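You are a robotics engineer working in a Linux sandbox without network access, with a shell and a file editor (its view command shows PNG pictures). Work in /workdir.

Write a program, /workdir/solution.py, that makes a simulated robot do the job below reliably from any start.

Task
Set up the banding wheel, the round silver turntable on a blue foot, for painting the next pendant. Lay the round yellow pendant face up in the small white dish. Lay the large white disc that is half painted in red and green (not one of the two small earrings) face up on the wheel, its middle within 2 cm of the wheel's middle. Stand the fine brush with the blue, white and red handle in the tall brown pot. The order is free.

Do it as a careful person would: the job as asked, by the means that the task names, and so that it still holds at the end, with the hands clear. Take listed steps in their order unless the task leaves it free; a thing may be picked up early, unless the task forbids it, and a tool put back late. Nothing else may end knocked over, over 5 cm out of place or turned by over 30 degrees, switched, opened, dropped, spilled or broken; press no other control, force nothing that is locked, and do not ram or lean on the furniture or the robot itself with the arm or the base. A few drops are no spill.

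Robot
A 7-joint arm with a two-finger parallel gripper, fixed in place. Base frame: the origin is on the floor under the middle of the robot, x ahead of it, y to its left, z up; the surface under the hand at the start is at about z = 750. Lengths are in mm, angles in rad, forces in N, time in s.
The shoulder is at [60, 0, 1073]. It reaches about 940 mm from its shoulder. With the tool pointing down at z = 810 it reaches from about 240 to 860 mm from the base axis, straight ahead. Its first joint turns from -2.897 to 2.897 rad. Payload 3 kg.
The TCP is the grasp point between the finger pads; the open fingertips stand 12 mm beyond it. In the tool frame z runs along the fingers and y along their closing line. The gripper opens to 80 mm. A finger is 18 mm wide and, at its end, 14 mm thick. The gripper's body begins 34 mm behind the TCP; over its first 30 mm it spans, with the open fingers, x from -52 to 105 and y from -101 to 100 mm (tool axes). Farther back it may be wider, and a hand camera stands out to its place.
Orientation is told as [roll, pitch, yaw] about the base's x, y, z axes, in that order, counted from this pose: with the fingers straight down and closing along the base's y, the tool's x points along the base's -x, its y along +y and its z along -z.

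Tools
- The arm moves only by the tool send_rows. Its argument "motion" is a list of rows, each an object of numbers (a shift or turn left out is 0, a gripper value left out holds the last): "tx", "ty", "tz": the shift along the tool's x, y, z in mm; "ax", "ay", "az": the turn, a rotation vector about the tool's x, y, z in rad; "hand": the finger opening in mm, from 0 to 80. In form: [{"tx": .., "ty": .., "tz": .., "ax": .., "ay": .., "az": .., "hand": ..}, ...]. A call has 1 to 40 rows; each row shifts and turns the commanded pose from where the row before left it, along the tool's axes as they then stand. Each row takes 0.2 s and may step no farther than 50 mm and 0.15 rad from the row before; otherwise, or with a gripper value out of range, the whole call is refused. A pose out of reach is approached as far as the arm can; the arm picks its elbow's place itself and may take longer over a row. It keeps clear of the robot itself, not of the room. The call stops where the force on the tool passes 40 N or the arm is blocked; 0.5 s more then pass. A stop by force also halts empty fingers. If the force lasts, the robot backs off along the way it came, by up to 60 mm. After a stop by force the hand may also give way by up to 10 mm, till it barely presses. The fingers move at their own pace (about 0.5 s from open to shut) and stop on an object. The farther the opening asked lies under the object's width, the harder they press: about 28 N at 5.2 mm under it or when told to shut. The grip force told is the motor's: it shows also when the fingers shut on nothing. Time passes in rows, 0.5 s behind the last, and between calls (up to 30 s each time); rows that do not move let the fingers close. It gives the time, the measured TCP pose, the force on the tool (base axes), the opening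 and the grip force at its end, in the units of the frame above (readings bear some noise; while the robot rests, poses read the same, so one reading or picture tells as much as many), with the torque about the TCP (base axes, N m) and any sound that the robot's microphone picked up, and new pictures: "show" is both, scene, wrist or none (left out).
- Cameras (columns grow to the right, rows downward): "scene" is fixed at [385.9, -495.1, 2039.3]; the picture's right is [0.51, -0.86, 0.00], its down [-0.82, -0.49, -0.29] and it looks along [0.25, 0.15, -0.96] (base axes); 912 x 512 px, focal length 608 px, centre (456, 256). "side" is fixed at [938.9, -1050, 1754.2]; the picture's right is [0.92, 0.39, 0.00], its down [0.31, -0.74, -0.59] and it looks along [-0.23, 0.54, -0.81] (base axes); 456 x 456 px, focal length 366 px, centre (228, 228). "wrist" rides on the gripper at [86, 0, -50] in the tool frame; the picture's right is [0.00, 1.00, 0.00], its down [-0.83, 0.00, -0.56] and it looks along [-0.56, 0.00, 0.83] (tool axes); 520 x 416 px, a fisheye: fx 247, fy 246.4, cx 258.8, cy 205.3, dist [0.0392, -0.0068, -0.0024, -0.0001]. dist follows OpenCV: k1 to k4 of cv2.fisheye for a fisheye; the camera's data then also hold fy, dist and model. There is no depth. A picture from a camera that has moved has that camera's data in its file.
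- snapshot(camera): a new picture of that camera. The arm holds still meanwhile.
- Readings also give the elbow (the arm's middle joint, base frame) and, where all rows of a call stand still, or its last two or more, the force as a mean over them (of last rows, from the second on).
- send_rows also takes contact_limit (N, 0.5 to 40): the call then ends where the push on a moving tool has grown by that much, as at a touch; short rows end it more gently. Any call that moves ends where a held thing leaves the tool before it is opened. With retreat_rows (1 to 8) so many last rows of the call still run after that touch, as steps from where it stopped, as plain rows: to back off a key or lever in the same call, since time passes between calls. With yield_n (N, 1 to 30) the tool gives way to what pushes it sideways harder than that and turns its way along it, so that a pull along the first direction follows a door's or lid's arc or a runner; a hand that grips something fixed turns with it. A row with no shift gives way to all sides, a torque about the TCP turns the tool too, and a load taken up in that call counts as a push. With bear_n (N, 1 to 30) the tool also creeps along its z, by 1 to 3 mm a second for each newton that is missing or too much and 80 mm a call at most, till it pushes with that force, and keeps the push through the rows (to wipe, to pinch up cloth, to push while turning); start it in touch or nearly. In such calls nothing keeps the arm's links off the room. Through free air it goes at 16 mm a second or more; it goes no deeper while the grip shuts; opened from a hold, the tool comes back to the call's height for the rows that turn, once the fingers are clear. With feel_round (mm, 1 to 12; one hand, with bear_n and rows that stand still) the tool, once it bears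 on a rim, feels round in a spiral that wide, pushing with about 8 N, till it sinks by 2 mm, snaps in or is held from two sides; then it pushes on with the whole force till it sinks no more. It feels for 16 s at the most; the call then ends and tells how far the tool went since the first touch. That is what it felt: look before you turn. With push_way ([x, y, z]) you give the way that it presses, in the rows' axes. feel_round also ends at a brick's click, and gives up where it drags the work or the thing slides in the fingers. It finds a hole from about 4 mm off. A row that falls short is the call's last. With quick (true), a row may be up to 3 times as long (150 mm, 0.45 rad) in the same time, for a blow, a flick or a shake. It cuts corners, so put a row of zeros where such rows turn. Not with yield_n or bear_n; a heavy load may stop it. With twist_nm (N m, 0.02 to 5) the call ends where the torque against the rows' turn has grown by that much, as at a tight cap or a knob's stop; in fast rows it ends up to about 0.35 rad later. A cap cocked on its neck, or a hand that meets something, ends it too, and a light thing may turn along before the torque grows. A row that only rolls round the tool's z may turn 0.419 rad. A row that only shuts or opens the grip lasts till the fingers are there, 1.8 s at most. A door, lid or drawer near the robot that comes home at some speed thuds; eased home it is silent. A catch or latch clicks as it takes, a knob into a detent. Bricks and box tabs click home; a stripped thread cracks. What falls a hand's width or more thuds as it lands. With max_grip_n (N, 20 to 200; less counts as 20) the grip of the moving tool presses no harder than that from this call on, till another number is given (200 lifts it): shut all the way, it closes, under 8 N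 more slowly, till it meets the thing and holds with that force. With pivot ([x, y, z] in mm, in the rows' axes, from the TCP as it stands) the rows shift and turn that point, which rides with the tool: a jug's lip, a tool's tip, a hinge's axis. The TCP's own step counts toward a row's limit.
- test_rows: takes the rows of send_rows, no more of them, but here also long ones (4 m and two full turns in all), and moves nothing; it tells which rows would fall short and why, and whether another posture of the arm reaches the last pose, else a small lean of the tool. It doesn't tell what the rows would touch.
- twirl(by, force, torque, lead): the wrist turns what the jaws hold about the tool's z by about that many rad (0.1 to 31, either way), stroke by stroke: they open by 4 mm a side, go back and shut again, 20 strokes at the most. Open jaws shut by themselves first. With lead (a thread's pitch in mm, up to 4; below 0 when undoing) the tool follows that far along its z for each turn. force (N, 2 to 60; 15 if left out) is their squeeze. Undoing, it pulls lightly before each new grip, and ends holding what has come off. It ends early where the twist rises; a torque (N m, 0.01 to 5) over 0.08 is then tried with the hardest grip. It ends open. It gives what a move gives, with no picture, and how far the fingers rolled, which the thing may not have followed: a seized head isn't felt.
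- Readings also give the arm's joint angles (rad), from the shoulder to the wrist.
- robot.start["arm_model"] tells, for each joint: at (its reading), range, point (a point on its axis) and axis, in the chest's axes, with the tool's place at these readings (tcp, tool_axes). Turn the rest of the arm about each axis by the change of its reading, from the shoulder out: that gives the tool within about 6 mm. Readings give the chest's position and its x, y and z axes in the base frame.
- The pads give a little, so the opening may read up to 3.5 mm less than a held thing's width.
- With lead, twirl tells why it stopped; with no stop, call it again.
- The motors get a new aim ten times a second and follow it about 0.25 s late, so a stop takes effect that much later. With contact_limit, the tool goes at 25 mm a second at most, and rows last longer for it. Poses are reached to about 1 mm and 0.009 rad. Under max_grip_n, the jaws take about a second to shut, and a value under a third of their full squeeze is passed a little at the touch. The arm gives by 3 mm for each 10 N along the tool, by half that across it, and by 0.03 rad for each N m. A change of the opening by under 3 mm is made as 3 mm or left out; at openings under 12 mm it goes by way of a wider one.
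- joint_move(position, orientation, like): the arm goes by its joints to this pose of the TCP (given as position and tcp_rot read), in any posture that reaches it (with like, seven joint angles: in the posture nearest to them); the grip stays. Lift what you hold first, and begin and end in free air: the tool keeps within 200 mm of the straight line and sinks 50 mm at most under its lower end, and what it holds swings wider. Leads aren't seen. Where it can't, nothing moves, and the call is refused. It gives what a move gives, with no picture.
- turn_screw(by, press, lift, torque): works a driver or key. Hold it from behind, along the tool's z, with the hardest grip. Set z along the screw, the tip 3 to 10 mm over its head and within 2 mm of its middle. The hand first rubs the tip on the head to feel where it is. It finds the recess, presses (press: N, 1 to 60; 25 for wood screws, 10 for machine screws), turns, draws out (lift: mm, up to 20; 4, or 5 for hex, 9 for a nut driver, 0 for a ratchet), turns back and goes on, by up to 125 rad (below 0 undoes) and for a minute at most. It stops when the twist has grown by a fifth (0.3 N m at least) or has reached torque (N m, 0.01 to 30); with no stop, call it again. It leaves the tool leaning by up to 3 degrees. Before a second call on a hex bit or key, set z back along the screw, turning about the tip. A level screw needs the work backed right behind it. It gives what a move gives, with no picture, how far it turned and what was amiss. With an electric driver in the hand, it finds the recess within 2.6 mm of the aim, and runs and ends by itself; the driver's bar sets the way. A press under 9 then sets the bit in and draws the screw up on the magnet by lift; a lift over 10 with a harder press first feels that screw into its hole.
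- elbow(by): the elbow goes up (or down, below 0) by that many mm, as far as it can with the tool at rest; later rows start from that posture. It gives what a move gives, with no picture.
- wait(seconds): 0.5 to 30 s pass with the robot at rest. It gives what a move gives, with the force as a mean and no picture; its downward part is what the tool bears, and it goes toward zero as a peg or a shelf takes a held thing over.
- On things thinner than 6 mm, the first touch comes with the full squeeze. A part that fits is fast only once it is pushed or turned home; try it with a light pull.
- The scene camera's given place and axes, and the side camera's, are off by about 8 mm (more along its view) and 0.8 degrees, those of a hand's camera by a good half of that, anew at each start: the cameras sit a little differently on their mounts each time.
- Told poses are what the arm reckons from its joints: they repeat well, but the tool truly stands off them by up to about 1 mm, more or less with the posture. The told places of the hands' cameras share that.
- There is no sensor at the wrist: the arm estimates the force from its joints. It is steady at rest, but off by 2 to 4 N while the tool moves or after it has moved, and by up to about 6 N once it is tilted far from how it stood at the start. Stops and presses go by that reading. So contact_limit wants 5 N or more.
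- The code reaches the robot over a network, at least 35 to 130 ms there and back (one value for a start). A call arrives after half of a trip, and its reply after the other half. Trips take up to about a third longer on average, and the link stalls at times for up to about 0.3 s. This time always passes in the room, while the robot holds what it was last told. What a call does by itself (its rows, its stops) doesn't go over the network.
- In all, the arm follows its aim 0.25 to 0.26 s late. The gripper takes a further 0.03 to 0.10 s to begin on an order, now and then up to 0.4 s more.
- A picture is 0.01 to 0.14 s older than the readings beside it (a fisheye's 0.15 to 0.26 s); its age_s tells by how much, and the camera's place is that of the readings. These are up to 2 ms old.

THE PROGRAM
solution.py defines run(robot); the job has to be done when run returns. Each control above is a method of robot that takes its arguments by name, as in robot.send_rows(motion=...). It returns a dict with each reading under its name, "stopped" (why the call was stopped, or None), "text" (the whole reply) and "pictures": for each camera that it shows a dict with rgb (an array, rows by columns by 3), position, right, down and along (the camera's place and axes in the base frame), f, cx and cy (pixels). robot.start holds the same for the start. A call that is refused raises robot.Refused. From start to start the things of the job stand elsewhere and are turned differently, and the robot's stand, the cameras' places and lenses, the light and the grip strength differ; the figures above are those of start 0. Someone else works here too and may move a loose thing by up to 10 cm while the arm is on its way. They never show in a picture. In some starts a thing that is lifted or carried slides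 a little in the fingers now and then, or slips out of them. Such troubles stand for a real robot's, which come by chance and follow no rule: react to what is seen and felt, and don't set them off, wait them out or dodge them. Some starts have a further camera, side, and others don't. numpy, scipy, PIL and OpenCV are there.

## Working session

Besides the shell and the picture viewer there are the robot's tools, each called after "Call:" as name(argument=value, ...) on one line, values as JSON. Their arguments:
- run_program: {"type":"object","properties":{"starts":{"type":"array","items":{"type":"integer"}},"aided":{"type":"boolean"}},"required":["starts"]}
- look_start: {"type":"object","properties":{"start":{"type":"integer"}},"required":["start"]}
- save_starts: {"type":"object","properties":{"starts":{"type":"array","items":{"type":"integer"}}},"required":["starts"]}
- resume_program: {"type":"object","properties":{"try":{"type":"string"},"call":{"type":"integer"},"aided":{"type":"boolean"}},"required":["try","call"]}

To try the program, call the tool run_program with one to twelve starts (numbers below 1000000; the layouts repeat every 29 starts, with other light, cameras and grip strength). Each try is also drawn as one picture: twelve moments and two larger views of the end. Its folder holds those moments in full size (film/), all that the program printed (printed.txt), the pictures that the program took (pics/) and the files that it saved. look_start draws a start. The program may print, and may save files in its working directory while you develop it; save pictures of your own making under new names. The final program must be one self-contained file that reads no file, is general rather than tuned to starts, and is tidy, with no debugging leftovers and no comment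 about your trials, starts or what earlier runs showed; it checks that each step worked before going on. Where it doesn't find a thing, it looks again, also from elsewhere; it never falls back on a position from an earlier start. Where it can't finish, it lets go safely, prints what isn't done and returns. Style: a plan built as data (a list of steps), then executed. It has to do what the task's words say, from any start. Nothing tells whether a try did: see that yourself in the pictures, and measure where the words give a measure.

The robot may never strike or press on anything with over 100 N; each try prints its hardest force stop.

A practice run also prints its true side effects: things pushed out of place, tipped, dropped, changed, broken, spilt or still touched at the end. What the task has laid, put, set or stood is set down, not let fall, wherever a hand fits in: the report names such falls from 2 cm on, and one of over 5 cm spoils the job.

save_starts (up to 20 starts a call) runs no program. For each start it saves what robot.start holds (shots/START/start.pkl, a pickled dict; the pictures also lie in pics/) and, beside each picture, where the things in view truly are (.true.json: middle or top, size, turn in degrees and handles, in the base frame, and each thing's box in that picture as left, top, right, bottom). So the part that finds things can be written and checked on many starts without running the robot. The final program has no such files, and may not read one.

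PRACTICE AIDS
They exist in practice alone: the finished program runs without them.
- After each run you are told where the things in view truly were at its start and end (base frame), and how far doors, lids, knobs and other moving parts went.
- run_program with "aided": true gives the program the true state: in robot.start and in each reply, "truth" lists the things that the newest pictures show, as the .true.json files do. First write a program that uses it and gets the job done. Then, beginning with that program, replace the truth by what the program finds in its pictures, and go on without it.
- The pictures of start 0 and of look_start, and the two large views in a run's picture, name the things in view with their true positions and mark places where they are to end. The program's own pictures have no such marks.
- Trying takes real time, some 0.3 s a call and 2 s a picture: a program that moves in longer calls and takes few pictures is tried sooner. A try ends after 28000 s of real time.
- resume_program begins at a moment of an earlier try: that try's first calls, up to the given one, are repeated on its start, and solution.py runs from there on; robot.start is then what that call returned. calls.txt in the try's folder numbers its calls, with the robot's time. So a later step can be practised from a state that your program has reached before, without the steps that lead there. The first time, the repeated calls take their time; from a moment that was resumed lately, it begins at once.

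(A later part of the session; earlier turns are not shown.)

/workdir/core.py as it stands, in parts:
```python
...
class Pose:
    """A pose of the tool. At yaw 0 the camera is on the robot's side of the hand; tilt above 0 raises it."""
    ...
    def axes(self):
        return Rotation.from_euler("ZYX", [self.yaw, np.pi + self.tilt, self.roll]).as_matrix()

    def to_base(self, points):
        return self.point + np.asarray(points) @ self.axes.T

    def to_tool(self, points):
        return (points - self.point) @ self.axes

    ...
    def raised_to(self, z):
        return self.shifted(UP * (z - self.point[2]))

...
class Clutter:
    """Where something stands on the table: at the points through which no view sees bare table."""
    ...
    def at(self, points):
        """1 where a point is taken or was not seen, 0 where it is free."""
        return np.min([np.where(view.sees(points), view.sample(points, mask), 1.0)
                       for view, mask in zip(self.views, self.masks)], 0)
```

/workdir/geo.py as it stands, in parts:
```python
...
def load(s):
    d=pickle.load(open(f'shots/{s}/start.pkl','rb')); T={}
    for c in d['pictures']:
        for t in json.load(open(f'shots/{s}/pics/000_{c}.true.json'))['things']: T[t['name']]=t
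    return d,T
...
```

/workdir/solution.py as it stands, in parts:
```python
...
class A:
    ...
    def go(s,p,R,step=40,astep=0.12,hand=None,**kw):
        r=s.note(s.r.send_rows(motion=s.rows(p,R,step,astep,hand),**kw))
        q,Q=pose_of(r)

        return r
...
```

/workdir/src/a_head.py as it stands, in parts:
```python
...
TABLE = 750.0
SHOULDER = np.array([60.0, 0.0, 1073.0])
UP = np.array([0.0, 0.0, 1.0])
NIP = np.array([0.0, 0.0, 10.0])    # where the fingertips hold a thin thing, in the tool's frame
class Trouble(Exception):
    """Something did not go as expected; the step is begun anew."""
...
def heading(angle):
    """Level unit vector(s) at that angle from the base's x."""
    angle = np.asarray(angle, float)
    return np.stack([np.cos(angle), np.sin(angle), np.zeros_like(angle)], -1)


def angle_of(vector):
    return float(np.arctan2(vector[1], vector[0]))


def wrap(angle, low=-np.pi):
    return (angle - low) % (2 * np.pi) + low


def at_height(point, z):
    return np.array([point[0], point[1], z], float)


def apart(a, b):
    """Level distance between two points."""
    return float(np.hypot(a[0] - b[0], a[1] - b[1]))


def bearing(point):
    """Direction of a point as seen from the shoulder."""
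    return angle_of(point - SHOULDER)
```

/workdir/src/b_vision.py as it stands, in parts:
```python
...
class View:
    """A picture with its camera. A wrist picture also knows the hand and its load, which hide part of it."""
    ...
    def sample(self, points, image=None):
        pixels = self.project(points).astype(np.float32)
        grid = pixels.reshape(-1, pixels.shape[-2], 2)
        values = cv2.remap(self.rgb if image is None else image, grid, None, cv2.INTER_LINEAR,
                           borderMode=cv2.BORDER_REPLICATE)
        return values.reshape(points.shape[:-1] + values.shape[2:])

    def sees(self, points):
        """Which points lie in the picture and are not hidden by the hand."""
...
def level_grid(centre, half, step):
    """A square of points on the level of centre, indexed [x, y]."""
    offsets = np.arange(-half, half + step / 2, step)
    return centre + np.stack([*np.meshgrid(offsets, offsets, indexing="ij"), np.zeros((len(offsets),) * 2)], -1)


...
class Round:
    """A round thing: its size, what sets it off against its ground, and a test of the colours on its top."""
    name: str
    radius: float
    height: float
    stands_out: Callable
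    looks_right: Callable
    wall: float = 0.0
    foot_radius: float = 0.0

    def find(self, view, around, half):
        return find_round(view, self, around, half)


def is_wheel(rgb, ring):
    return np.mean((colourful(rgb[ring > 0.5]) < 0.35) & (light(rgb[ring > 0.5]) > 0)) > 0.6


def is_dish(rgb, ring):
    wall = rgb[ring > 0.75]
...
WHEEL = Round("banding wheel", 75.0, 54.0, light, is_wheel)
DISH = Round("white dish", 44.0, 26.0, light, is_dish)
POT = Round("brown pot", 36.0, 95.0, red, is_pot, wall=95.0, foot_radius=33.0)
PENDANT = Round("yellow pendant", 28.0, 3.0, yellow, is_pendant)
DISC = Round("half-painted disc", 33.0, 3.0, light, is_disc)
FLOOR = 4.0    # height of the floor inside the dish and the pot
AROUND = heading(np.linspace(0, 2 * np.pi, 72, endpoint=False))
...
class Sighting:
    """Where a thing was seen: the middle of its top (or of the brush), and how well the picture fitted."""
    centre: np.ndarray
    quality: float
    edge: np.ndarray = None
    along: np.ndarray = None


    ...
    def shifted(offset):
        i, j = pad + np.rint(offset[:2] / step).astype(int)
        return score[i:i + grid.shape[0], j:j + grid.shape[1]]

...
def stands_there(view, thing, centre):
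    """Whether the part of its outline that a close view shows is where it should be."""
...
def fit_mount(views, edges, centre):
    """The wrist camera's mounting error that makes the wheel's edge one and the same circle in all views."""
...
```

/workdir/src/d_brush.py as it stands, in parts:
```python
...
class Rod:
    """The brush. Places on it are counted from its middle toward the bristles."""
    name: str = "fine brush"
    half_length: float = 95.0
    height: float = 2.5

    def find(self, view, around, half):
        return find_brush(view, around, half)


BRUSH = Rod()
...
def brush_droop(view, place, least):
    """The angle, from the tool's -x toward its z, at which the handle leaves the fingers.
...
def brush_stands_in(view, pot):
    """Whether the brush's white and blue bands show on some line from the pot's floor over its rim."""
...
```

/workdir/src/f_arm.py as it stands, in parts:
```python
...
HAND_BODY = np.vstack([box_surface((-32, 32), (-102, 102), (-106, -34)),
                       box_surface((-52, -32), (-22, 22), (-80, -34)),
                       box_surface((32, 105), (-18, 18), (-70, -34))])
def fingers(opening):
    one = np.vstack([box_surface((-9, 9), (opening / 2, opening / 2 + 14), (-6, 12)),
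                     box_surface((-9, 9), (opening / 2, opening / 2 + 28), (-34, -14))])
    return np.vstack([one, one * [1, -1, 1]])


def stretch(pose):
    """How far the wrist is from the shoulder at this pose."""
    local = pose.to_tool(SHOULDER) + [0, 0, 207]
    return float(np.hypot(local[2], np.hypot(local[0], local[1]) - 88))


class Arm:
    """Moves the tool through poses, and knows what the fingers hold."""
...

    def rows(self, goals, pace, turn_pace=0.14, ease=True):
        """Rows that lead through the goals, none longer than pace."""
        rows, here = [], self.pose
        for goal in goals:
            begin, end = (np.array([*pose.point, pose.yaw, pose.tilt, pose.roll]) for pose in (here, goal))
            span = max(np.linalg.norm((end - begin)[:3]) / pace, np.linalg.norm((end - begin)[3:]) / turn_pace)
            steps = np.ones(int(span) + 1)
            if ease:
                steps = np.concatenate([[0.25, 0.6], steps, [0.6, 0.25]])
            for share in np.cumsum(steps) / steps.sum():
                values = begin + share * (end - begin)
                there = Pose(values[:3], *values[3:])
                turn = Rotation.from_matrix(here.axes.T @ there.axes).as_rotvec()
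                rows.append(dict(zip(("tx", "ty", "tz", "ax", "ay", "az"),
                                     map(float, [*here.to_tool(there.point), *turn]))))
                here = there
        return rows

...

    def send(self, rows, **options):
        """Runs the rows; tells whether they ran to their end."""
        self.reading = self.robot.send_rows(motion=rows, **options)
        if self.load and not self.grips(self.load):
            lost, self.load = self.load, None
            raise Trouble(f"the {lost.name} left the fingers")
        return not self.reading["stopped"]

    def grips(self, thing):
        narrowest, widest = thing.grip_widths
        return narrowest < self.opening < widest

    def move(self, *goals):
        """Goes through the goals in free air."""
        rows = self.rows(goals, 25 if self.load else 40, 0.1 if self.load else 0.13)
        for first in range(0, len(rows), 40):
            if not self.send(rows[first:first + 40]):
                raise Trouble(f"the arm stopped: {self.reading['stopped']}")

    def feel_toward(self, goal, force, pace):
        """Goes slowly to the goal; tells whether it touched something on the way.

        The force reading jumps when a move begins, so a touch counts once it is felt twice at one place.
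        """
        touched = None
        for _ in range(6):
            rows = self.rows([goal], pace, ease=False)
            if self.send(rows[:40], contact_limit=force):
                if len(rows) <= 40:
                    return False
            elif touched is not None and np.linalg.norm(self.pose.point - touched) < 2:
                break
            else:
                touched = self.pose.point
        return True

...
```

```bash
cd /workdir; python3 - <<'E'
s=open('src/f_arm.py').read()
s=s[:s.index("    def feel_toward")]+'''    def lower(self, pose, beyond=0.0):
        """Feels its way down to the pose, and so much beyond; returns how far above the pose it came to rest.

        The force reading jumps when a move begins, so an early touch counts once it is felt twice at one height.
        """
        gap = np.inf
        for _ in range(6):
            near = [pose.shifted(6 * UP)] if beyond and self.pose.point[2] > pose.point[2] + 8 else []
            rows = self.rows([*near, pose.shifted(-beyond * UP)], [*[5.0] * len(near), 1.5 if beyond else 5.0])
            arrived = self.send(rows[:40], contact_limit=6) and len(rows) <= 40
            before, gap = gap, self.pose.point[2] - pose.point[2]
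            if arrived or gap < 1.5 or before - gap < 1.5:
                break
        return gap

    def set_fingers(self, opening):
        self.load = None
        if abs(opening - self.opening) > 2:
            self.send([{"hand": float(opening)}])

    def grip(self, thing):
        self.send([{"hand": thing.grip_widths[1] + 4}, {"hand": 0.0}, {}])
        if not self.grips(thing):
            width = self.opening
            self.set_fingers(thing.opening)
            raise Trouble(f"the fingers closed to {width:.0f} mm, which is not the {thing.name}")
        self.load = thing

    def picture(self):
        self.send([{}], show="wrist")
        return self.reading["pictures"]["wrist"]


'''
a=s.index("    def rows(");b=s.index("    def send(")
s=s[:a]+'''    def rows(self, goals, paces, turn_pace=0.1, ramp=()):
        """Rows that lead through the goals, each at its pace in mm a row; ramp eases every start and stop."""
        rows, here = [], self.pose
        for goal, pace in zip(goals, np.broadcast_to(paces, len(goals))):
            begin, end = (np.array([*pose.point, pose.yaw, pose.tilt, pose.roll]) for pose in (here, goal))
            span = max(np.linalg.norm((end - begin)[:3]) / pace, np.linalg.norm((end - begin)[3:]) / turn_pace)
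            steps = np.array([*ramp, *[1.0] * (int(max(0, span - 2 * sum(ramp))) + 1), *ramp[::-1]])
            for share in np.cumsum(steps) / steps.sum():
                values = begin + share * (end - begin)
                there = Pose(values[:3], *values[3:])
                turn = Rotation.from_matrix(here.axes.T @ there.axes).as_rotvec()
                rows.append(dict(zip(("tx", "ty", "tz", "ax", "ay", "az"),
                                     map(float, [*here.to_tool(there.point), *turn]))))
                here = there
        return rows

    def can_follow(self, *goals):
        return "every row is in reach" in self.robot.test_rows(motion=self.rows(goals, 120, 0.35))

'''+s[b:]
s=s.replace("rows = self.rows(goals, 25 if self.load else 40, 0.1 if self.load else 0.13)","rows = self.rows(goals, *((25, 0.1) if self.load else (40, 0.13)), ramp=(0.25, 0.6))")
open('src/f_arm.py','w').write(s)

s=open('src/b_vision.py').read()
s=s.replace('''    foot_radius: float = 0.0

''','''    foot_radius: float = 0.0

    @property
    def opening(self):
        return min(80.0, 2 * self.radius + 18)

    @property
    def grip_widths(self):
        return 2 * self.radius - 4.5, 2 * self.radius + 2

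''')
open('src/b_vision.py','w').write(s)
s=open('src/d_brush.py').read()
s=s.replace('''    height: float = 2.5

''','''    height: float = 2.5
    opening: float = 17.0
    grip_widths: tuple = (1.8, 8.0)

''')
open('src/d_brush.py','w').write(s)
s=open('src/e_clutter.py').read()
s=s.replace('''        return np.min([np.where(view.sees(points), view.sample(points, mask), 1.0)
                       for view, mask in zip(self.views, self.masks)], 0)
''','''        return np.min([np.where(view.sees(points), view.sample(points, mask), 1.0)
                       for view, mask in zip(self.views, self.masks)], 0)
''')
open('src/e_clutter.py','w').write(s)
E
cat > src/g_bench.py <<'E'
# ----------------------------------------------------------------------------------- looking and getting about

WHEEL_TOP = TABLE + WHEEL.height
HOLDERS = (WHEEL, DISH, POT)


class Bench:
    """What is known of the things on the table, and the ways to look for them and to move above them."""

    def __init__(self, robot):
        self.robot, self.arm = robot, Arm(robot)
        self.home = self.arm.pose
        self.overviews = {name: View(picture) for name, picture in robot.start["pictures"].items() if name != "wrist"}
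        self.mount_error = np.zeros(6)
        self.known = {}
        self.skyline = TABLE + POT.height
        self.overhang = np.empty((0, 3))

    def clear_height(self, pose):
        """The height at which the hand, turned like this, passes with its load over everything."""
        points = np.vstack([HAND_BODY, fingers(80), *[self.overhang] * (self.arm.load is BRUSH)])
        return self.skyline + 20 - (points @ pose.axes[2]).min()

    def way_to(self, goal):
        """Up, and across to the goal or to where it is safe above it."""
        here = self.arm.pose
        halfway = Pose(here.point, 0.0, (here.tilt + goal.tilt) / 2)
        height = max(map(self.clear_height, (here, halfway, goal)))
        rise = [here.raised_to(height)] if here.point[2] < height - 3 else []
        return [*rise, goal.raised_to(max(height, goal.point[2]))]

    def travel(self, goal):
        self.arm.move(*self.way_to(goal))

    def look(self):
        """Takes a picture from the wrist, and keeps track of the pot, which may be in the hand's way."""
        view = View(self.arm.picture(), self.arm.pose, self.arm.opening, self.mount_error, self.arm.load)
        if POT in self.known and apart(view.origin, self.known[POT].centre) < 250:
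            self.spot(view, POT, self.known[POT].centre)
        return view

    def look_at(self, place, turn=0.0):
        """Looks down on a place, with the hand turned by so much from straight outward."""
        way = bearing(place)
        point = SHOULDER + heading(way) * np.clip(apart(place, SHOULDER), 330, 750)
        self.travel(Pose(at_height(point, max(895, place[2] + 100)), way + turn))
        return self.look()

    def ground(self, point):
        on_wheel = WHEEL in self.known and apart(point, self.known[WHEEL].centre) < WHEEL.radius
        return WHEEL_TOP if on_wheel else TABLE

    def spot(self, view, thing, around, half=130):
        """Finds the thing near a place in a wrist view and notes where it is; None if it is not there."""
        if thing in HOLDERS:
            found = thing.find(view, at_height(around, TABLE + thing.height), half)
        else:
            found = [sighting for level in (TABLE, WHEEL_TOP)
                     for sighting in thing.find(view, at_height(around, level + thing.height), half)
                     if self.ground(sighting.centre) == level]
        if not found:
            return None
        self.known[thing] = max(found, key=lambda sighting: sighting.quality)
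        return self.known[thing]

    def hints(self, thing):
        """Places where the fixed cameras seem to show the thing."""
        for view in self.overviews.values():
            found = thing.find(view, at_height(SHOULDER + [450, 0, 0], TABLE + thing.height), 750)
            yield from [sighting.centre for sighting in found if apart(sighting.centre, SHOULDER) < 1000][:2]

    def places_to_look(self, thing):
        """Where it was last; where the fixed cameras show it, with the arm here and there; then everywhere."""
        if thing in self.known:
            yield self.known[thing].centre
        else:
            yield from self.hints(thing)
        for arm_aside in (False, True):
            if arm_aside:
                self.travel(self.home)
            self.overviews = {name: View(self.robot.snapshot(camera=name)["pictures"][name]) for name in self.overviews}
            yield from self.hints(thing)
        for reach, angles in ((700, np.linspace(-1.0, 1.2, 7)), (450, np.linspace(1.2, -1.0, 5))):
            yield from (at_height(SHOULDER + reach * heading(angle), TABLE + 100) for angle in angles)

    def locate(self, thing):
        """Searches for the thing till the wrist camera has seen it from close above."""
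        if not self.arm.load:
            self.arm.set_fingers(80)
        for place in self.places_to_look(thing):
            sighting = self.spot(self.look_at(place), thing, place, 200)
            if sighting and apart(sighting.centre, place) > 70:
                sighting = self.spot(self.look_at(sighting.centre), thing, sighting.centre)
            if sighting:
                return sighting
        raise Trouble(f"the {thing.name} is nowhere to be seen")

    def survey(self, thing):
        """Looks at a lying thing from three sides; returns where it is and what stands around it."""
        first = self.locate(thing)
        if self.ground(first.centre) == WHEEL_TOP:
            return first, None
        views, sightings = [], []
        for turn in (0.0, -1.4, 1.4):
            views.append(self.look_at(first.centre, turn))
            sightings.append(self.spot(views[-1], thing, first.centre))
        sightings = [first, *filter(None, sightings)]
        if max(apart(sighting.centre, first.centre) for sighting in sightings) > 9:
            raise Trouble(f"the {thing.name} has moved")
        mean = Sighting(np.mean([sighting.centre for sighting in sightings], 0), first.quality, along=first.along)
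        self.known[thing] = mean
        return mean, Clutter(views, thing.footprint(mean, 5))

    def room_for(self, points, but=None):
        """The least distance from these points to the wheel, the dish and the pot."""
        room = np.inf
        for holder in HOLDERS:
            if holder in self.known and holder is not but:
                centre = self.known[holder].centre
                aside = np.linalg.norm(points[:, :2] - centre[:2], axis=1) - holder.radius
                room = min(room, np.hypot(np.maximum(aside, 0), np.maximum(points[:, 2] - centre[2], 0)).min())
        return room

    def rate(self, pose, opening, clutter=None, touching=None):
        """The cost of a pose for being far out or close to other things; infinite if it cannot be taken."""
        if stretch(pose) > 708:
            return np.inf
        body, tips = pose.to_base(HAND_BODY), pose.to_base(fingers(opening + 4))
        room = min(self.room_for(body), self.room_for(tips, but=touching), body[:, 2].min() - TABLE)
        if room < 5:
            return np.inf
        cost = (max(0.0, stretch(pose) - 675) / 12) ** 2 + (max(0.0, 30 - room) / 6) ** 2
        for points, weight in ((tips, 1.0), (body - 4 * UP, 0.3)):
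            low = points[points[:, 2] < TABLE + 42]
            if clutter and len(low):
                cost += weight * clutter.at(np.maximum(low, [-np.inf, -np.inf, TABLE + 2])).sum()
        return cost

    def choose(self, options, what):
        """The cheapest of the (cost, pose, ...) options that the arm can get to."""
        for option in sorted((option for option in options if option[0] < np.inf), key=lambda o: o[0])[:25]:
            if self.arm.can_follow(*self.way_to(option[1]), option[1]):
                return option[1:]
        raise Trouble(f"the hand cannot get at {what}")


E
cat > src/h_job.py <<'E'
# ------------------------------------------------------------------------------------------------ the job

def yaws_at(point):
    """The turns of the hand that the wrist allows above this point, each with a small cost."""
    return [(0.3 * (turn - 0.6) ** 2, bearing(point) + turn) for turn in np.arange(-1.8, 3.4, 0.15)]


def pinch(point, ground, yaw, tilt):
    """The pose at which the fingertips touch the ground on both sides of a point."""
    nip = Pose(np.zeros(3), yaw, tilt).to_base(NIP - [6 * np.sign(tilt), 0, 0])
    return Pose(at_height(point - nip, ground + 0.5 + 12 * np.cos(tilt) + 9 * abs(np.sin(tilt))), yaw, tilt)


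def brush_pinch(centre, along, place, tilt, reverse=False):
    """The pinch at a place on the lying brush, with the camera toward the bristles unless reversed."""
    point = centre + place * along
    yaw = wrap(angle_of(along if reverse else -along), bearing(point) - 2.35)
    return pinch(point, centre[2] - BRUSH.height, yaw, tilt)


# Grips on the brush as (cost, place, tilt, reverse). Only those near the ferrule let the handle reach the pot's
# floor; the others serve to shift the brush to where the hand has room for such a grip.
STANDING_GRIPS = [(abs(place - 52) / 6 + 10 * abs(tilt + 0.2), place, tilt, False)
                  for place in (46, 52, 57) for tilt in (-0.1, -0.2, -0.28)]
SHIFTING_GRIPS = [(14 + abs(place) / 25 + 6 * abs(tilt), place, tilt, reverse) for reverse in (False, True)
                  for place in range(-65, 60, 8) for tilt in (-0.2, 0.0, 0.2, 0.35, 0.5)]


class Job(Bench):
    """The steps of the job and their checks."""

    def __init__(self, robot):
        super().__init__(robot)
        self.measured = False
        self.taken_from = None

    def measure_wheel(self):
        """Finds the wheel, and from three views of its edge how the wrist camera truly sits."""
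        centre = self.locate(WHEEL).centre
        views = [self.look_at(centre + rise * UP, turn) for rise, turn in ((40, 0.0), (5, -1.3), (-15, 1.4))]
        sightings = [self.spot(view, WHEEL, centre) for view in views]
        if None in sightings:
            raise Trouble("the wheel's edge does not show")
        mount_error, centre, misfit = fit_mount(views, [sighting.edge for sighting in sightings], centre)
        self.measured = misfit < 1.0
        if self.measured:
            self.mount_error, self.known[WHEEL] = mount_error, Sighting(centre, 1.0)

    def pick_up(self, thing, sighting, grasp):
        """Goes down on the thing, sees that it is still there, and grips it."""
        self.travel(grasp)
        self.arm.set_fingers(thing.opening)
        if self.arm.lower(grasp.shifted(35 * UP)) > 4:
            raise Trouble(f"the hand met something above the {thing.name}")
        now = self.spot(self.look(), thing, sighting.centre)
        if now and apart(now.centre, sighting.centre) > 9:
            raise Trouble(f"the {thing.name} has moved")
        if self.arm.lower(grasp, beyond=4) > 2:
            raise Trouble(f"the hand met something beside the {thing.name}")
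        self.arm.grip(thing)
        self.taken_from = grasp

    def put_down(self, pose):
        """Lays the load on the bare surface at this pose and lets go."""
        self.travel(pose)
        self.arm.lower(pose, beyond=4)
        self.let_go(self.arm.load.opening)

    def let_go(self, opening):
        self.arm.set_fingers(opening)
        self.travel(self.arm.pose)

    def take_flat(self, thing):
        """Picks up a pendant by its edge; on the wheel the fingers close along a spoke, so that it does not turn."""
        sighting, clutter = self.survey(thing)
        ground = self.ground(sighting.centre)
        under = WHEEL if ground == WHEEL_TOP else None
        spoke = sighting.centre - self.known[WHEEL].centre if under else np.zeros(3)
        options = []
        for cost, yaw in yaws_at(sighting.centre):
            for tilt in (0.0, -0.15, -0.27, 0.15, 0.3, 0.45, 0.6):
                grasp = pinch(sighting.centre, ground, yaw, tilt)
                options.append((cost + 12 * abs(tilt) + abs(spoke @ heading(yaw)) / 4
                                + self.rate(grasp, thing.opening, clutter, under), grasp))
        self.pick_up(thing, sighting, *self.choose(options, f"the {thing.name}"))

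    def lay_flat(self, thing, holder, leans, spread):
        """Sets the held pendant down on the middle of the holder, leaning it by one of leans if need be."""
        for _ in range(4):
            centre = self.known[holder].centre
            options = []
            for cost, yaw in yaws_at(centre):
                for lean in leans:
                    pose = pinch(centre, centre[2], yaw, self.taken_from.tilt + lean)
                    options.append((cost + 20 * abs(lean) + self.rate(pose, 2 * thing.radius + spread, None, holder),
                                    pose))
            pose, = self.choose(options, f"the {holder.name}")
            self.travel(pose)
            now = self.spot(self.look(), holder, centre) or self.locate(holder)
            if apart(now.centre, centre) > 8 or apart(self.arm.pose.point, pose.point) > 8:
                continue
            gap = self.arm.lower(pose.shifted(now.centre - centre), beyond=9)
            if -8 < gap < 15 and stands_there(self.look(), holder, now.centre):
                self.let_go(2 * thing.radius + spread)
                self.known[thing] = Sighting(now.centre, 0.0)
                return
        raise Trouble(f"the {thing.name} could not be set down on the {holder.name}")

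    def lay_pendant(self):
        self.take_flat(PENDANT)
        self.lay_flat(PENDANT, DISH, leans=(0.0, -0.15, 0.15, -0.3, 0.3), spread=6)

    def lay_disc(self):
        if PENDANT in self.known and self.ground(self.known[PENDANT].centre) == WHEEL_TOP:
            raise Trouble("the wheel is not free")
        self.take_flat(DISC)
        self.lay_flat(DISC, WHEEL, leans=(0.0,), spread=12)

    def lies_on(self, thing, holder, within):
        """Whether the thing shows its painted face in the middle of the holder."""
        centre = self.locate(holder).centre
        for turn in (0.0, 1.2, -1.2):
            sighting = self.spot(self.look_at(centre, turn), thing, centre)
            if sighting:
                return apart(sighting.centre, centre) < within
        return False

    def take_brush(self):
        """Picks up the brush near its ferrule, if need be after shifting it; returns the place held."""
        for _ in range(3):
            brush, clutter = self.survey(BRUSH)
            options = []
            for cost, *grip in STANDING_GRIPS + SHIFTING_GRIPS:
                grasp = brush_pinch(brush.centre, brush.along, *grip)
                options.append((cost + self.rate(grasp, BRUSH.opening, clutter, WHEEL), grasp, (cost, *grip)))
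            grasp, grip = self.choose(options, "the brush")
            if grip in STANDING_GRIPS:
                self.pick_up(BRUSH, brush, grasp)
                return grip[1]
            rest, self.known[BRUSH] = self.choose(self.brush_rests(brush, clutter, grip[1:]), "a free place")
            self.pick_up(BRUSH, brush, grasp)
            self.put_down(rest)
        raise Trouble("the brush lies where the hand cannot take it by its front end")

    def brush_rests(self, brush, clutter, grip):
        """Options for laying the brush, held by this grip, on bare table nearby with room for a standing grip."""
        rests = [Sighting(centre, 0.0, along=heading(bearing(centre) + np.pi + turn))
                 for centre in level_grid(at_height(brush.centre, TABLE + BRUSH.height), 160, 20).reshape(-1, 3)
                 for turn in np.linspace(-1.5, 1.5, 7)]
        taken = clutter.at(np.array([BRUSH.footprint(rest, 14) for rest in rests])).sum(1)
        costs = 2 * taken + [apart(rest.centre, brush.centre) / 40 for rest in rests]
        for index in np.argsort(costs)[:400]:
            rest = rests[index]
            if self.room_for(BRUSH.footprint(rest, 14)) > 15:
                pose, regrasp = (brush_pinch(rest.centre, rest.along, *each) for each in (grip, (52, -0.2)))
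                yield (costs[index] + sum(self.rate(each, BRUSH.opening + 6, clutter) for each in (pose, regrasp)),
                       pose, rest)

    def insertions(self, pot, length, droop):
        """Options for the pose at which the handle, that long and at that droop, stands on the pot's floor."""
        end = NIP + length * np.array([-np.cos(droop), 0, np.sin(droop)])
        for _, yaw in yaws_at(pot):
            for lean in (0.15, 0.25, 0.35):
                pose = Pose(np.zeros(3), yaw, max(0.0, np.pi / 2 - lean - droop))
                foot = at_height(pot, TABLE + FLOOR) + heading(yaw) * POT.height * np.tan(lean) / 2
                pose = pose.shifted(foot - pose.to_base(end))
                turn = yaw - bearing(pot)
                yield (12 * lean + 4 * min(abs(turn + 1.6), abs(turn - 1.9)) + self.rate(pose, 30), pose, end)

    def stand_brush(self):
        """Stands the brush on the pot's floor, bristles up. It may swing in the fingers, so its angle is watched."""
        place = self.take_brush()
        length = BRUSH.half_length + place
        droop = least = -self.taken_from.tilt
        for _ in range(6):
            self.overhang = NIP + length * np.array([[-np.cos(droop + 0.35), 0, np.sin(droop + 0.35)]])
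            centre = self.known[POT].centre
            pose, end = self.choose(self.insertions(centre, length, droop), "the pot")
            entry = pose.shifted(centre + 30 * UP - pose.to_base(end))
            self.travel(entry.shifted(70 * heading(pose.yaw)))
            view = self.look()
            before, droop = droop, brush_droop(view, place, least - 0.06)
            now = self.spot(view, POT, centre) or self.locate(POT)
            if abs(droop - before) > 0.06 or apart(now.centre, centre) > 6:
                continue
            self.arm.move(entry.shifted(now.centre - centre))
            if abs(brush_droop(self.look(), place, least - 0.06) - droop) > 0.08:
                continue
            gap = self.arm.lower(pose.shifted(now.centre - centre), beyond=9)
            if gap < 25 and stands_there(self.look(), POT, now.centre):
                self.arm.set_fingers(30)
                self.skyline = TABLE + FLOOR + 2 * BRUSH.half_length
                self.arm.move(self.arm.pose.shifted(-80 * pose.axes[:, 2]))
                return
        raise Trouble("the brush could not be stood in the pot")

    def brush_stands(self):
        centre = self.locate(POT).centre
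        return any(brush_stands_in(self.look_at(centre, turn), centre) for turn in (0.0, 1.4, -1.4))

    def back_off(self):
        """After trouble: lays any load back where it came from and lifts the hand clear."""
        try:
            if self.arm.load:
                self.put_down(self.taken_from)
            self.travel(self.arm.pose)
        except (Trouble, self.robot.Refused) as trouble:
            print(f"While backing off: {trouble}")

    def carry_out(self, step):
        """Does the step till its check holds, a few times at the most; tells whether it does."""
        for _ in range(6):
            try:
                step.do(self)
                if step.holds(self):
                    return True
                print(f"Again ({step.what}): the check failed")
            except (Trouble, self.robot.Refused) as trouble:
                print(f"Again ({step.what}): {trouble}")
                self.back_off()
        return False

    def still_holds(self, step):
        try:
            return step.holds(self)
        except (Trouble, self.robot.Refused):
            self.back_off()
            return False


@dataclass(frozen=True)
class Step:
    what: str
    do: Callable
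    holds: Callable


PLAN = [
    Step("measure the wheel", Job.measure_wheel, lambda job: job.measured),
    Step("find the dish", lambda job: job.locate(DISH), lambda job: DISH in job.known),
    Step("find the pot", lambda job: job.locate(POT), lambda job: POT in job.known),
    Step("lay the yellow pendant in the dish", Job.lay_pendant, lambda job: job.lies_on(PENDANT, DISH, 14)),
    Step("lay the half-painted disc on the wheel", Job.lay_disc, lambda job: job.lies_on(DISC, WHEEL, 12)),
    Step("stand the fine brush in the pot", Job.stand_brush, Job.brush_stands),
]


def run(robot):
    job = Job(robot)
    done = [job.carry_out(step) for step in PLAN]
    done = [worked and (job.still_holds(step) or job.carry_out(step)) for step, worked in zip(PLAN, done)]
    job.back_off()
    job.travel(job.home)
    for step, worked in zip(PLAN, done):
        if not worked:
            print(f"Not done: {step.what}")
E
python3 - <<'E'
s=open('src/b_vision.py').read()
s=s.replace('''    def find(self, view, around, half):
        return find_round''','''    def footprint(self, sighting, margin):
        return sighting.centre + (self.radius + margin) * AROUND

    def find(self, view, around, half):
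        return find_round''')
open('src/b_vision.py','w').write(s)
s=open('src/d_brush.py').read()
s=s.replace('''    def find(self, view''','''    def footprint(self, sighting, margin):
        places, sides = np.meshgrid(np.linspace(-1, 1, 31) * (self.half_length + margin), [-margin, 0, margin])
        return (sighting.centre + np.outer(places, sighting.along) + np.outer(sides, np.cross(UP, sighting.along)))

    def find(self, view''')
open('src/d_brush.py','w').write(s)
E
cat > dev.py <<'E'


# ===== development logging
import pickle as _pk, time as _tm
_LOG=[]; _OUT=[]
def _log(*a): _OUT.append(' '.join(str(x) for x in a))
def _truth(arm):
    return {x['name']:x for x in (arm.reading.get('truth') or []) if isinstance(x,dict)}
_send=Arm.send
def _send2(self,rows,**o):
    try: return _send(self,rows,**o)
    finally:
        r=self.reading;p=self.pose;self.n=getattr(self,'n',0)+1
        if 'show' not in o: _log('  t',r['t'],len(rows),'guard' if 'contact_limit' in o else '',np.round(p.point,1),np.round(np.degrees([p.yaw-bearing(p.point),p.tilt])),'w',r['width'],r['gripper_force'],'F',r['ft_force'],r['stopped'] or '',r.get('sound',''))
Arm.send=_send2
_look=Bench.look
def _look2(self):
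    v=_look(self); _LOG.append(dict(picture=dict(v.picture,rgb=cv2.imencode('.png',v.picture['rgb'])[1]),tool=(v.tool.point,v.tool.yaw,v.tool.tilt,v.tool.roll),opening=v.opening,mount=self.mount_error,load=v.load and v.load.name,truth=_truth(self.arm),t=self.arm.reading['t']))
    _log('LOOK',len(_LOG)-1); return v
Bench.look=_look2
_spot=Bench.spot
def _spot2(self,view,thing,around,half=130):
    s=_spot(self,view,thing,around,half); _log(' spot',thing.name,s and (np.round(s.centre,1),round(float(s.quality),2))); return s
Bench.spot=_spot2
_choose=Bench.choose
def _choose2(self,options,what):
    options=list(options); r=_choose(self,options,what); c=[o[0] for o in options if o[1] is r[0]][0]
    _log('CHOOSE',what,'cost',round(c,1),'rank',sum(o[0]<c for o in options),np.round(r[0].point),np.round(np.degrees([r[0].yaw-bearing(r[0].point),r[0].tilt])),'stretch',round(stretch(r[0])),r[1] if len(r)>1 and isinstance(r[1],tuple) else ''); return r
Bench.choose=_choose2
def _wrapf(n):
    f=globals()[n]
    def g(*a):
        r=f(*a); _log(' '+n,np.round(r,3) if not isinstance(r,tuple) else [np.round(x,3) for x in r]); return r
    globals()[n]=g
for _n in ('brush_droop','stands_there','brush_stands_in','fit_mount'): _wrapf(_n)
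_print=print
def print(*a): _print(*a); _log('PRINT',*a)
_run=run
def run(robot):
    try: _run(robot)
    finally:
        open('log.txt','w').write('\n'.join(_OUT)); _pk.dump(_LOG,open('views.pkl','wb'))
E
cat > mk.sh <<'E'
cat src/a_head.py src/c_pose.py src/b_vision.py $(ls src/[d-y]_*.py 2>/dev/null) > core.py
if [ "$1" = dev ]; then cat core.py dev.py > solution.py; fi
if [ "$1" = final ]; then cp core.py solution.py; fi
E
sh mk.sh dev; python3 -c "import solution"; python3 -m pyflakes core.py 2>/dev/null; wc -l core.py
```

```text
1037 core.py
```

Call:
run_program(starts=[6], aided=true)

```text
start 6: the program crashed; ended at 61 s after 28 calls; force stops 0; side effects: mixing dish is still touched; ring pendant is still touched; picture: runs/009_start6/film.png
truly, at the start (base frame, mm): yellow pendant middle [610.0, 281.0, 805.0], turned 48.0 degrees; mixing dish middle [698.0, -102.0, 763.0], turned -96.0 degrees; half-painted pendant middle [528.0, -262.0, 751.0], turned -144.0 degrees; banding wheel top top [630.0, 260.0, 804.0], turned -90.0 degrees; fine paint brush middle [636.0, -420.0, 753.0], turned 117.0 degrees; brush pot middle [566.0, -148.0, 797.0], turned -44.0 degrees; bangle stand middle [1023.0, -690.0, 865.0], turned -90.0 degrees
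truly, at the end (base frame, mm): yellow pendant middle [697.0, -102.0, 777.0], turned 62.0 degrees; mixing dish middle [698.0, -102.0, 763.0], turned -96.0 degrees; half-painted pendant middle [528.0, -262.0, 751.0], turned -144.0 degrees; banding wheel top top [630.0, 260.0, 804.0], turned -91.0 degrees; fine paint brush middle [636.0, -420.0, 753.0], turned 117.0 degrees; brush pot middle [566.0, -148.0, 797.0], turned -44.0 degrees; bangle stand middle [1023.0, -690.0, 865.0], turned -90.0 degrees; orange paint jar lid middle [814.0, -97.0, 785.0], turned -124.0 degrees; orange paint jar middle [814.0, -97.0, 768.0], turned -124.0 degrees; yellow paint jar lid middle [805.0, -172.0, 785.0], turned -68.0 degrees; yellow paint jar middle [805.0, -172.0, 768.0], turned -68.0 degrees; resin brush middle [588.0, 35.0, 753.0], turned -94.0 degrees; white paint jar lid middle [822.0, -245.0, 785.0], turned -98.0 degrees; white paint jar middle [822.0, -245.0, 768.0], turned -98.0 degrees; black paint jar lid middle [868.0, -196.0, 785.0], turned -115.0 degrees; black paint jar middle [868.0, -196.0, 768.0], turned -115.0 degrees
truly, parts that move: banding wheel turns from 0 (shut) to 360 (open) degrees: -0 at the start, -0.7 to -0 on the way, -0.6 at the end
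Traceback (most recent call last):
numpy._core._exceptions._UFuncOutputCastingError: Cannot cast ufunc 'multiply' output from dtype('float64') to dtype('bool') with casting rule 'same_kind'

During handling of the above exception, another exception occurred:

Traceback (most recent call last):
  File "solution.py", line 1077, in run
    try: _run(robot)
         ~~~~^^^^^^^
  File "solution.py", line 1031, in run
    done = [job.carry_out(step) for step in PLAN]
            ~~~~~~~~~~~~~^^^^^^
  File "solution.py", line 995, in carry_out
    step.do(self)
    ~~~~~~~^^^^^^
  File "solution.py", line 892, in lay_pendant
    self.lay_flat(PENDANT, DISH, leans=(0.0, -0.15, 0.15, -0.3, 0.3), spread=6)
    ~~~~~~~~~~~~~^^^^^^^^^^^^^^^^^^^^^^^^^^^^^^^^^^^^^^^^^^^^^^^^^^^^^^^^^^^^^^
  File "solution.py", line 884, in lay_flat
    if -8 < gap < 15 and stands_there(self.look(), holder, now.centre):
                         ~~~~~~~~~~~~^^^^^^^^^^^^^^^^^^^^^^^^^^^^^^^^^
  File "solution.py", line 1070, in g
    r=f(*a); _log(' '+n,np.round(r,3) if not isinstance(r,tuple) else [np.round(x,3) for x in r]); return r
                        ~~~~~~~~^^^^^
numpy._core._exceptions._UFuncOutputCastingError: Cannot cast ufunc 'multiply' output from dtype('float64') to dtype('bool') with casting rule 'same_kind'
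```

```bash
cd /workdir; sed -i "s/r=f(\*a); _log(' '+n,.*/r=f(*a); _log(' '+n,np.round(float(r),3) if not isinstance(r,tuple) else [np.round(x,3) for x in r]); return r/" dev.py; sh mk.sh dev; wc -l src/*
```

```text
   54 src/a_head.py
  271 src/b_vision.py
   30 src/c_pose.py
  140 src/d_brush.py
   25 src/e_clutter.py
  115 src/f_arm.py
  146 src/g_bench.py
  256 src/h_job.py
 1037 total
```

Call:
run_program(starts=[6], aided=true)

```text
start 6: the program ran to its end; ended at 696 s after 314 calls; force stops 0; side effects: none; picture: runs/010_start6/film.png
truly, at the start (base frame, mm): yellow pendant middle [610.0, 281.0, 805.0], turned 48.0 degrees; mixing dish middle [698.0, -102.0, 763.0], turned -96.0 degrees; half-painted pendant middle [528.0, -262.0, 751.0], turned -144.0 degrees; banding wheel top top [630.0, 260.0, 804.0], turned -90.0 degrees; fine paint brush middle [636.0, -420.0, 753.0], turned 117.0 degrees; brush pot middle [566.0, -148.0, 797.0], turned -44.0 degrees; bangle stand middle [1023.0, -690.0, 865.0], turned -90.0 degrees
truly, at the end (base frame, mm): yellow pendant middle [608.0, 281.0, 805.0], turned 47.0 degrees; mixing dish middle [699.0, -102.0, 763.0], turned -96.0 degrees; half-painted pendant middle [528.0, -262.0, 751.0], turned -144.0 degrees; banding wheel top top [630.0, 260.0, 804.0], turned -86.0 degrees; fine paint brush middle [563.0, -171.0, 835.0], turned -86.0 degrees; brush pot middle [566.0, -148.0, 797.0], turned -44.0 degrees; bangle stand middle [1023.0, -690.0, 865.0], turned -90.0 degrees
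truly, parts that move: banding wheel turns from 0 (shut) to 360 (open) degrees: -0 at the start, -3.4 to 6.3 on the way, 4.5 at the end
Again (lay the yellow pendant in the dish): the yellow pendant could not be set down on the white dish
Again (lay the yellow pendant in the dish): the yellow pendant could not be set down on the white dish
Again (lay the yellow pendant in the dish): the yellow pendant could not be set down on the white dish
Again (lay the yellow pendant in the dish): the yellow pendant could not be set down on the white dish
Again (lay the yellow pendant in the dish): the yellow pendant could not be set down on the white dish
Again (lay the yellow pendant in the dish): the yellow pendant could not be set down on the white dish
Again (lay the half-painted disc on the wheel): the wheel is not free
Again (lay the half-painted disc on the wheel): the wheel is not free
Again (lay the half-painted disc on the wheel): the wheel is not free
Again (lay the half-painted disc on the wheel): the wheel is not free
Again (lay the half-painted disc on the wheel): the wheel is not free
Again (lay the half-painted disc on the wheel): the wheel is not free
Not done: lay the yellow pendant in the dish
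Not done: lay the half-painted disc on the wheel
```

```bash
cd /workdir; cut -c1-170 runs/010_start6/log.txt | grep -v "^LOOK" | tail -130
```

```text
 spot brown pot None
 stands_there 0.0
PRINT Again (lay the yellow pendant in the dish): the yellow pendant could not be set down on the white dish
  t 490.0 25  [605.8 279.2 877.5] [17. -0.] w 54.8 22.6 F [0.3, -1.7, 0.1]  
  t 494.4 19 guard [607.3 280.3 816.7] [17. -0.] w 54.8 23.6 F [-0.9, -0.7, 1.9] stopped in row 19: the force on the tool changed by as much as was asked; the commanded p
  t 495.4 1  [607.3 280.3 816.7] [17. -0.] w 73.6 0.1 F [-1.2, -0.9, 1.7]  
  t 498.0 10  [606.4 280.1 877. ] [17. -0.] w 73.6 0.1 F [-0.9, -1.0, -1.6]  
  t 499.6 5  [606.4 280.1 877.1] [17. -0.] w 73.6 0.0 F [-0.8, -1.1, -1.6]  
  t 500.6 1  [606.4 280.1 877.1] [17. -0.] w 79.6 0.1 F [-0.9, -1.1, -1.5]  
  t 502.2 5  [608.  281.  906.3] [0. 0.] w 79.6 0.0 F [-0.8, -1.8, -0.3]  
 spot yellow pendant (array([607.8, 281.6, 807. ]), 0.98)
CHOOSE the yellow pendant cost 0.2 rank 0 [608. 282. 816.] [17.  0.] stretch 530 
  t 505.2 5  [608.2 281.1 878.1] [17.  0.] w 79.6 0.1 F [-0.5, -0.6, 0.2]  
  t 506.0 1  [608.2 281.1 878.1] [17.  0.] w 73.6 0.2 F [-0.6, -0.5, 0.3]  
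  t 507.8 6 guard [607.6 281.9 851.1] [17.  0.] w 73.6 0.1 F [-1.2, -1.6, 1.9]  
 spot yellow pendant (array([607.7, 281.8, 807. ]), 0.98)
  t 512.4 13 guard [608.  282.1 816.4] [17. -0.] w 73.6 0.1 F [-1.8, -1.4, 1.1] stopped in row 13: the force on the tool changed by as much as was asked; the commanded po
  t 514.4 3  [607.1 282.  816.5] [17.  0.] w 54.8 23.3 F [-0.5, -1.4, 0.2]  
CHOOSE the white dish cost 0.1 rank 0 [ 698. -102.  788.] [69.  0.] stretch 563 
  t 520.0 24  [ 697.1 -103.2  875.3] [68. -0.] w 54.8 23.1 F [0.2, 0.8, -0.8]  
 spot brown pot (array([ 565.6, -147.5,  845. ]), 0.45)
 spot white dish None
  t 524.5 15  [ 698.7 -102.3  894.5] [-0.  0.] w 54.8 23.3 F [-1.0, -0.2, -0.4]  
 spot brown pot (array([ 566. , -145.8,  845. ]), 0.44)
 spot white dish (array([ 697.8, -102.4,  776. ]), 1.0)
  t 531.6 31 guard [ 698.3 -102.1  788. ] [69. -0.] w 54.8 22.6 F [-1.5, -0.8, 3.1] stopped in row 28: the force on the tool changed by as much as was asked; the commande
 spot brown pot None
 stands_there 0.0
CHOOSE the white dish cost 0.1 rank 0 [ 698. -102.  788.] [69.  0.] stretch 563 
  t 535.5 11  [ 697.7 -101.9  876.7] [69. -0.] w 54.8 22.9 F [-0.3, -2.2, -0.2]  
 spot brown pot (array([ 565.7, -147.6,  845. ]), 0.45)
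 spot white dish None
  t 540.1 15  [ 698.2 -101.8  895. ] [-0.  0.] w 54.8 23.1 F [-0.1, -1.6, -1.6]  
 spot brown pot (array([ 566.1, -146.3,  845. ]), 0.44)
 spot white dish (array([ 698. , -102.5,  776. ]), 1.0)
  t 547.2 32 guard [ 697.8 -102.4  788. ] [69.  0.] w 54.8 22.9 F [-0.7, -1.2, 1.2] stopped in row 28: the force on the tool changed by as much as was asked; the commande
 spot brown pot None
 stands_there 0.0
CHOOSE the white dish cost 0.1 rank 0 [ 698. -102.  788.] [69.  0.] stretch 564 
  t 551.0 11  [ 698.5 -102.5  876.2] [69.  0.] w 54.8 23.3 F [-1.2, -1.5, -1.1]  
 spot brown pot (array([ 565.8, -147.8,  845. ]), 0.45)
 spot white dish None
  t 555.6 15  [ 697.7 -102.3  896.3] [ 0. -0.] w 54.8 23.5 F [0.3, -1.5, -0.8]  
 spot brown pot (array([ 566., -146.,  845.]), 0.41)
 spot white dish (array([ 697.8, -102.3,  776. ]), 1.0)
  t 562.7 32 guard [ 697.7 -102.3  788.1] [68.  0.] w 54.8 23.0 F [-1.9, -2.0, 1.7] stopped in row 28: the force on the tool changed by as much as was asked; the commande
 spot brown pot None
 stands_there 0.0
CHOOSE the white dish cost 0.1 rank 0 [ 698. -102.  788.] [69.  0.] stretch 563 
  t 566.6 11  [ 698.3 -102.8  877. ] [69. -0.] w 54.8 23.4 F [-0.5, -1.1, -1.4]  
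 spot brown pot (array([ 565.8, -147.6,  845. ]), 0.45)
 spot white dish None
  t 571.1 15  [ 697.7 -101.8  894.6] [0. 0.] w 54.8 22.9 F [0.6, -0.6, -1.5]  
 spot brown pot (array([ 566.3, -145.9,  845. ]), 0.4)
 spot white dish (array([ 698. , -102.4,  776. ]), 1.0)
  t 578.1 32 guard [ 697.2 -102.3  788. ] [68. -0.] w 54.8 22.9 F [-2.6, -0.6, 1.9] stopped in row 27: the force on the tool changed by as much as was asked; the commande
 spot brown pot None
 stands_there 0.0
PRINT Again (lay the yellow pendant in the dish): the yellow pendant could not be set down on the white dish
  t 584.6 25  [606.  281.3 876. ] [18. -0.] w 54.8 23.2 F [-0.1, -2.5, -0.3]  
  t 589.0 18 guard [608.2 281.3 816.5] [17.  0.] w 54.8 22.9 F [-0.4, -1.1, 0.9] stopped in row 18: the force on the tool changed by as much as was asked; the commanded p
  t 590.0 1  [608.2 281.3 816.5] [17.  0.] w 73.6 0.0 F [-0.4, -1.1, 0.4]  
  t 592.6 10  [608.1 281.3 877. ] [17.  0.] w 73.6 0.0 F [-1.4, 0.0, -1.1]  
  t 594.2 5  [608.1 281.3 877. ] [17.  0.] w 73.6 0.0 F [-1.2, -0.1, -1.2]  
PRINT Again (lay the half-painted disc on the wheel): the wheel is not free
  t 595.8 5  [608.1 281.3 877. ] [17.  0.] w 73.6 0.0 F [-1.3, 0.0, -1.1]  
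PRINT Again (lay the half-painted disc on the wheel): the wheel is not free
  t 597.5 5  [608.1 281.3 877. ] [17.  0.] w 73.6 0.0 F [-1.5, 0.0, -1.3]  
PRINT Again (lay the half-painted disc on the wheel): the wheel is not free
  t 599.1 5  [608.1 281.3 877. ] [17.  0.] w 73.6 0.0 F [-1.5, -0.1, -1.3]  
PRINT Again (lay the half-painted disc on the wheel): the wheel is not free
  t 600.7 5  [608.1 281.3 877. ] [17.  0.] w 73.6 0.2 F [-1.4, -0.1, -1.3]  
PRINT Again (lay the half-painted disc on the wheel): the wheel is not free
  t 602.3 5  [608.1 281.3 877. ] [17.  0.] w 73.6 0.0 F [-1.2, -0.1, -1.1]  
PRINT Again (lay the half-painted disc on the wheel): the wheel is not free
  t 603.9 5  [608.1 281.3 877. ] [17.  0.] w 73.6 0.1 F [-1.3, -0.1, -1.3]  
  t 605.0 1  [608.1 281.3 877. ] [17.  0.] w 79.6 0.1 F [-1.4, 0.0, -1.4]  
  t 610.1 21  [ 623.5 -432.5  894.2] [-0.  0.] w 79.6 0.1 F [0.4, 0.2, -1.7]  
 spot brown pot None
 spot fine brush (array([ 635.8, -419.7,  752.5]), 0.42)
  t 612.9 5  [ 635.5 -420.2  895.6] [ 0. -0.] w 79.6 0.1 F [-1.4, -1.1, -1.2]  
 spot brown pot None
 spot fine brush (array([ 635.4, -419.8,  752.5]), 0.41)
  t 617.3 14  [ 635.2 -420.6  894.9] [-80.   0.] w 79.6 0.0 F [0.3, 0.7, -0.9]  
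 spot brown pot None
 spot fine brush (array([ 635.2, -419.7,  752.5]), 0.28)
  t 623.8 24  [ 635.4 -420.1  895.4] [80.  0.] w 79.6 0.0 F [-1.1, -0.4, -1.2]  
 spot fine brush (array([ 635.6, -419.4,  752.5]), 0.36)
CHOOSE the brush cost 4.1 rank 0 [ 614. -377.  764.] [-29. -11.] stretch 561 (0.0, 52, -0.2, False)
  t 629.1 17  [ 614.5 -376.4  878.2] [-29. -12.] w 79.6 0.0 F [-0.3, -0.7, -1.0]  
  t 630.3 1  [ 614.6 -376.4  878.2] [-29. -12.] w 16.5 0.0 F [-0.4, -0.4, -1.2]  
  t 634.2 16 guard [ 613.5 -376.   799.8] [-29. -12.] w 16.5 0.0 F [-0.6, -0.9, 0.3]  
 spot brown pot None
 spot fine brush (array([ 637.6, -424.1,  752.5]), 0.21)
  t 638.8 14 guard [ 614.9 -375.7  763.9] [-30. -11.] w 16.5 0.1 F [0.8, -0.6, 1.1] stopped in row 14: the force on the tool changed by as much as was asked; the commande
  t 640.0 3  [ 614.8 -375.8  764. ] [-30. -11.] w 3.6 22.8 F [0.8, -1.0, 0.7]  
CHOOSE the pot cost 3.6 rank 0 [ 567. -151.  903.] [112.  70.] stretch 412 
  t 648.8 40  [ 570.1 -141.5 1021.7] [82. 55.] w 3.6 23.3 F [0.3, -3.3, -1.6]  
  t 650.8 7  [ 560.4  -88.  1023.6] [106.  70.] w 3.6 23.3 F [1.0, -4.1, -1.4]  
 spot brown pot None
 brush_droop 0.191
 spot brown pot None
  t 657.6 26  [ 565.5 -146.2 1012.4] [ 0. -0.] w 3.6 23.2 F [0.0, 0.7, 0.1]  
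 spot brown pot (array([ 564.2, -147.4,  845. ]), 0.8)
 spot brown pot (array([ 564.2, -147.4,  845. ]), 0.8)
  t 664.4 26  [ 566.3 -159.1 1024.2] [113.  70.] w 3.6 22.5 F [1.2, -3.0, -0.4]  
 spot brown pot None
 brush_droop 0.174
  t 672.6 35 guard [ 565.  -154.   899.7] [112.  70.] w 3.6 23.0 F [2.0, -1.3, 1.7] stopped in row 33: the force on the tool changed by as much as was asked; the commande
 spot brown pot None
 stands_there 1.0
  t 674.5 1  [ 565.  -154.   899.7] [113.  70.] w 29.5 0.0 F [1.8, -1.3, 1.1]  
  t 676.1 5  [557.7 -78.5 926.7] [104.  70.] w 29.5 0.1 F [1.9, -3.3, -0.1]  
  t 677.4 1  [557.7 -78.6 926.7] [104.  70.] w 80.0 0.1 F [1.9, -3.3, -0.4]  
  t 683.2 26  [ 563.8 -146.9 1002.2] [0. 0.] w 80.0 0.0 F [0.0, 0.7, -1.4]  
 spot brown pot (array([ 564.5, -147.3,  845. ]), 0.77)
 spot brown pot (array([ 564.5, -147.3,  845. ]), 0.77)
  t 685.8 5  [ 565.2 -147.8  975.8] [-0. -0.] w 80.0 0.0 F [-0.3, -1.3, 0.9]  
 spot brown pot (array([ 564.3, -147.2,  845. ]), 0.8)
 brush_stands_in 1.0
  t 688.3 5  [ 564.4 -147.7  975.7] [ 0. -0.] w 80.0 0.1 F [-0.7, -0.8, 0.6]  
 spot brown pot (array([ 564.5, -147.2,  845. ]), 0.77)
 spot brown pot (array([ 564.5, -147.2,  845. ]), 0.77)
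  t 690.8 5  [ 564.6 -146.1  976.6] [0. 0.] w 80.0 0.0 F [0.3, -1.1, 0.1]  
 spot brown pot (array([ 564.9, -147.3,  845. ]), 0.77)
 brush_stands_in 1.0
  t 693.4 5  [ 564.6 -146.1  976.5] [0. 0.] w 80.0 0.1 F [0.1, -0.8, 0.4]  
  t 696.4 12  [ 283.6 -338.4 1161.3] [56. -0.] w 80.0 0.0 F [-0.1, -0.2, -1.3]  
PRINT Not done: lay the yellow pendant in the dish
PRINT Not done: lay the half-painted disc on the wheel
```

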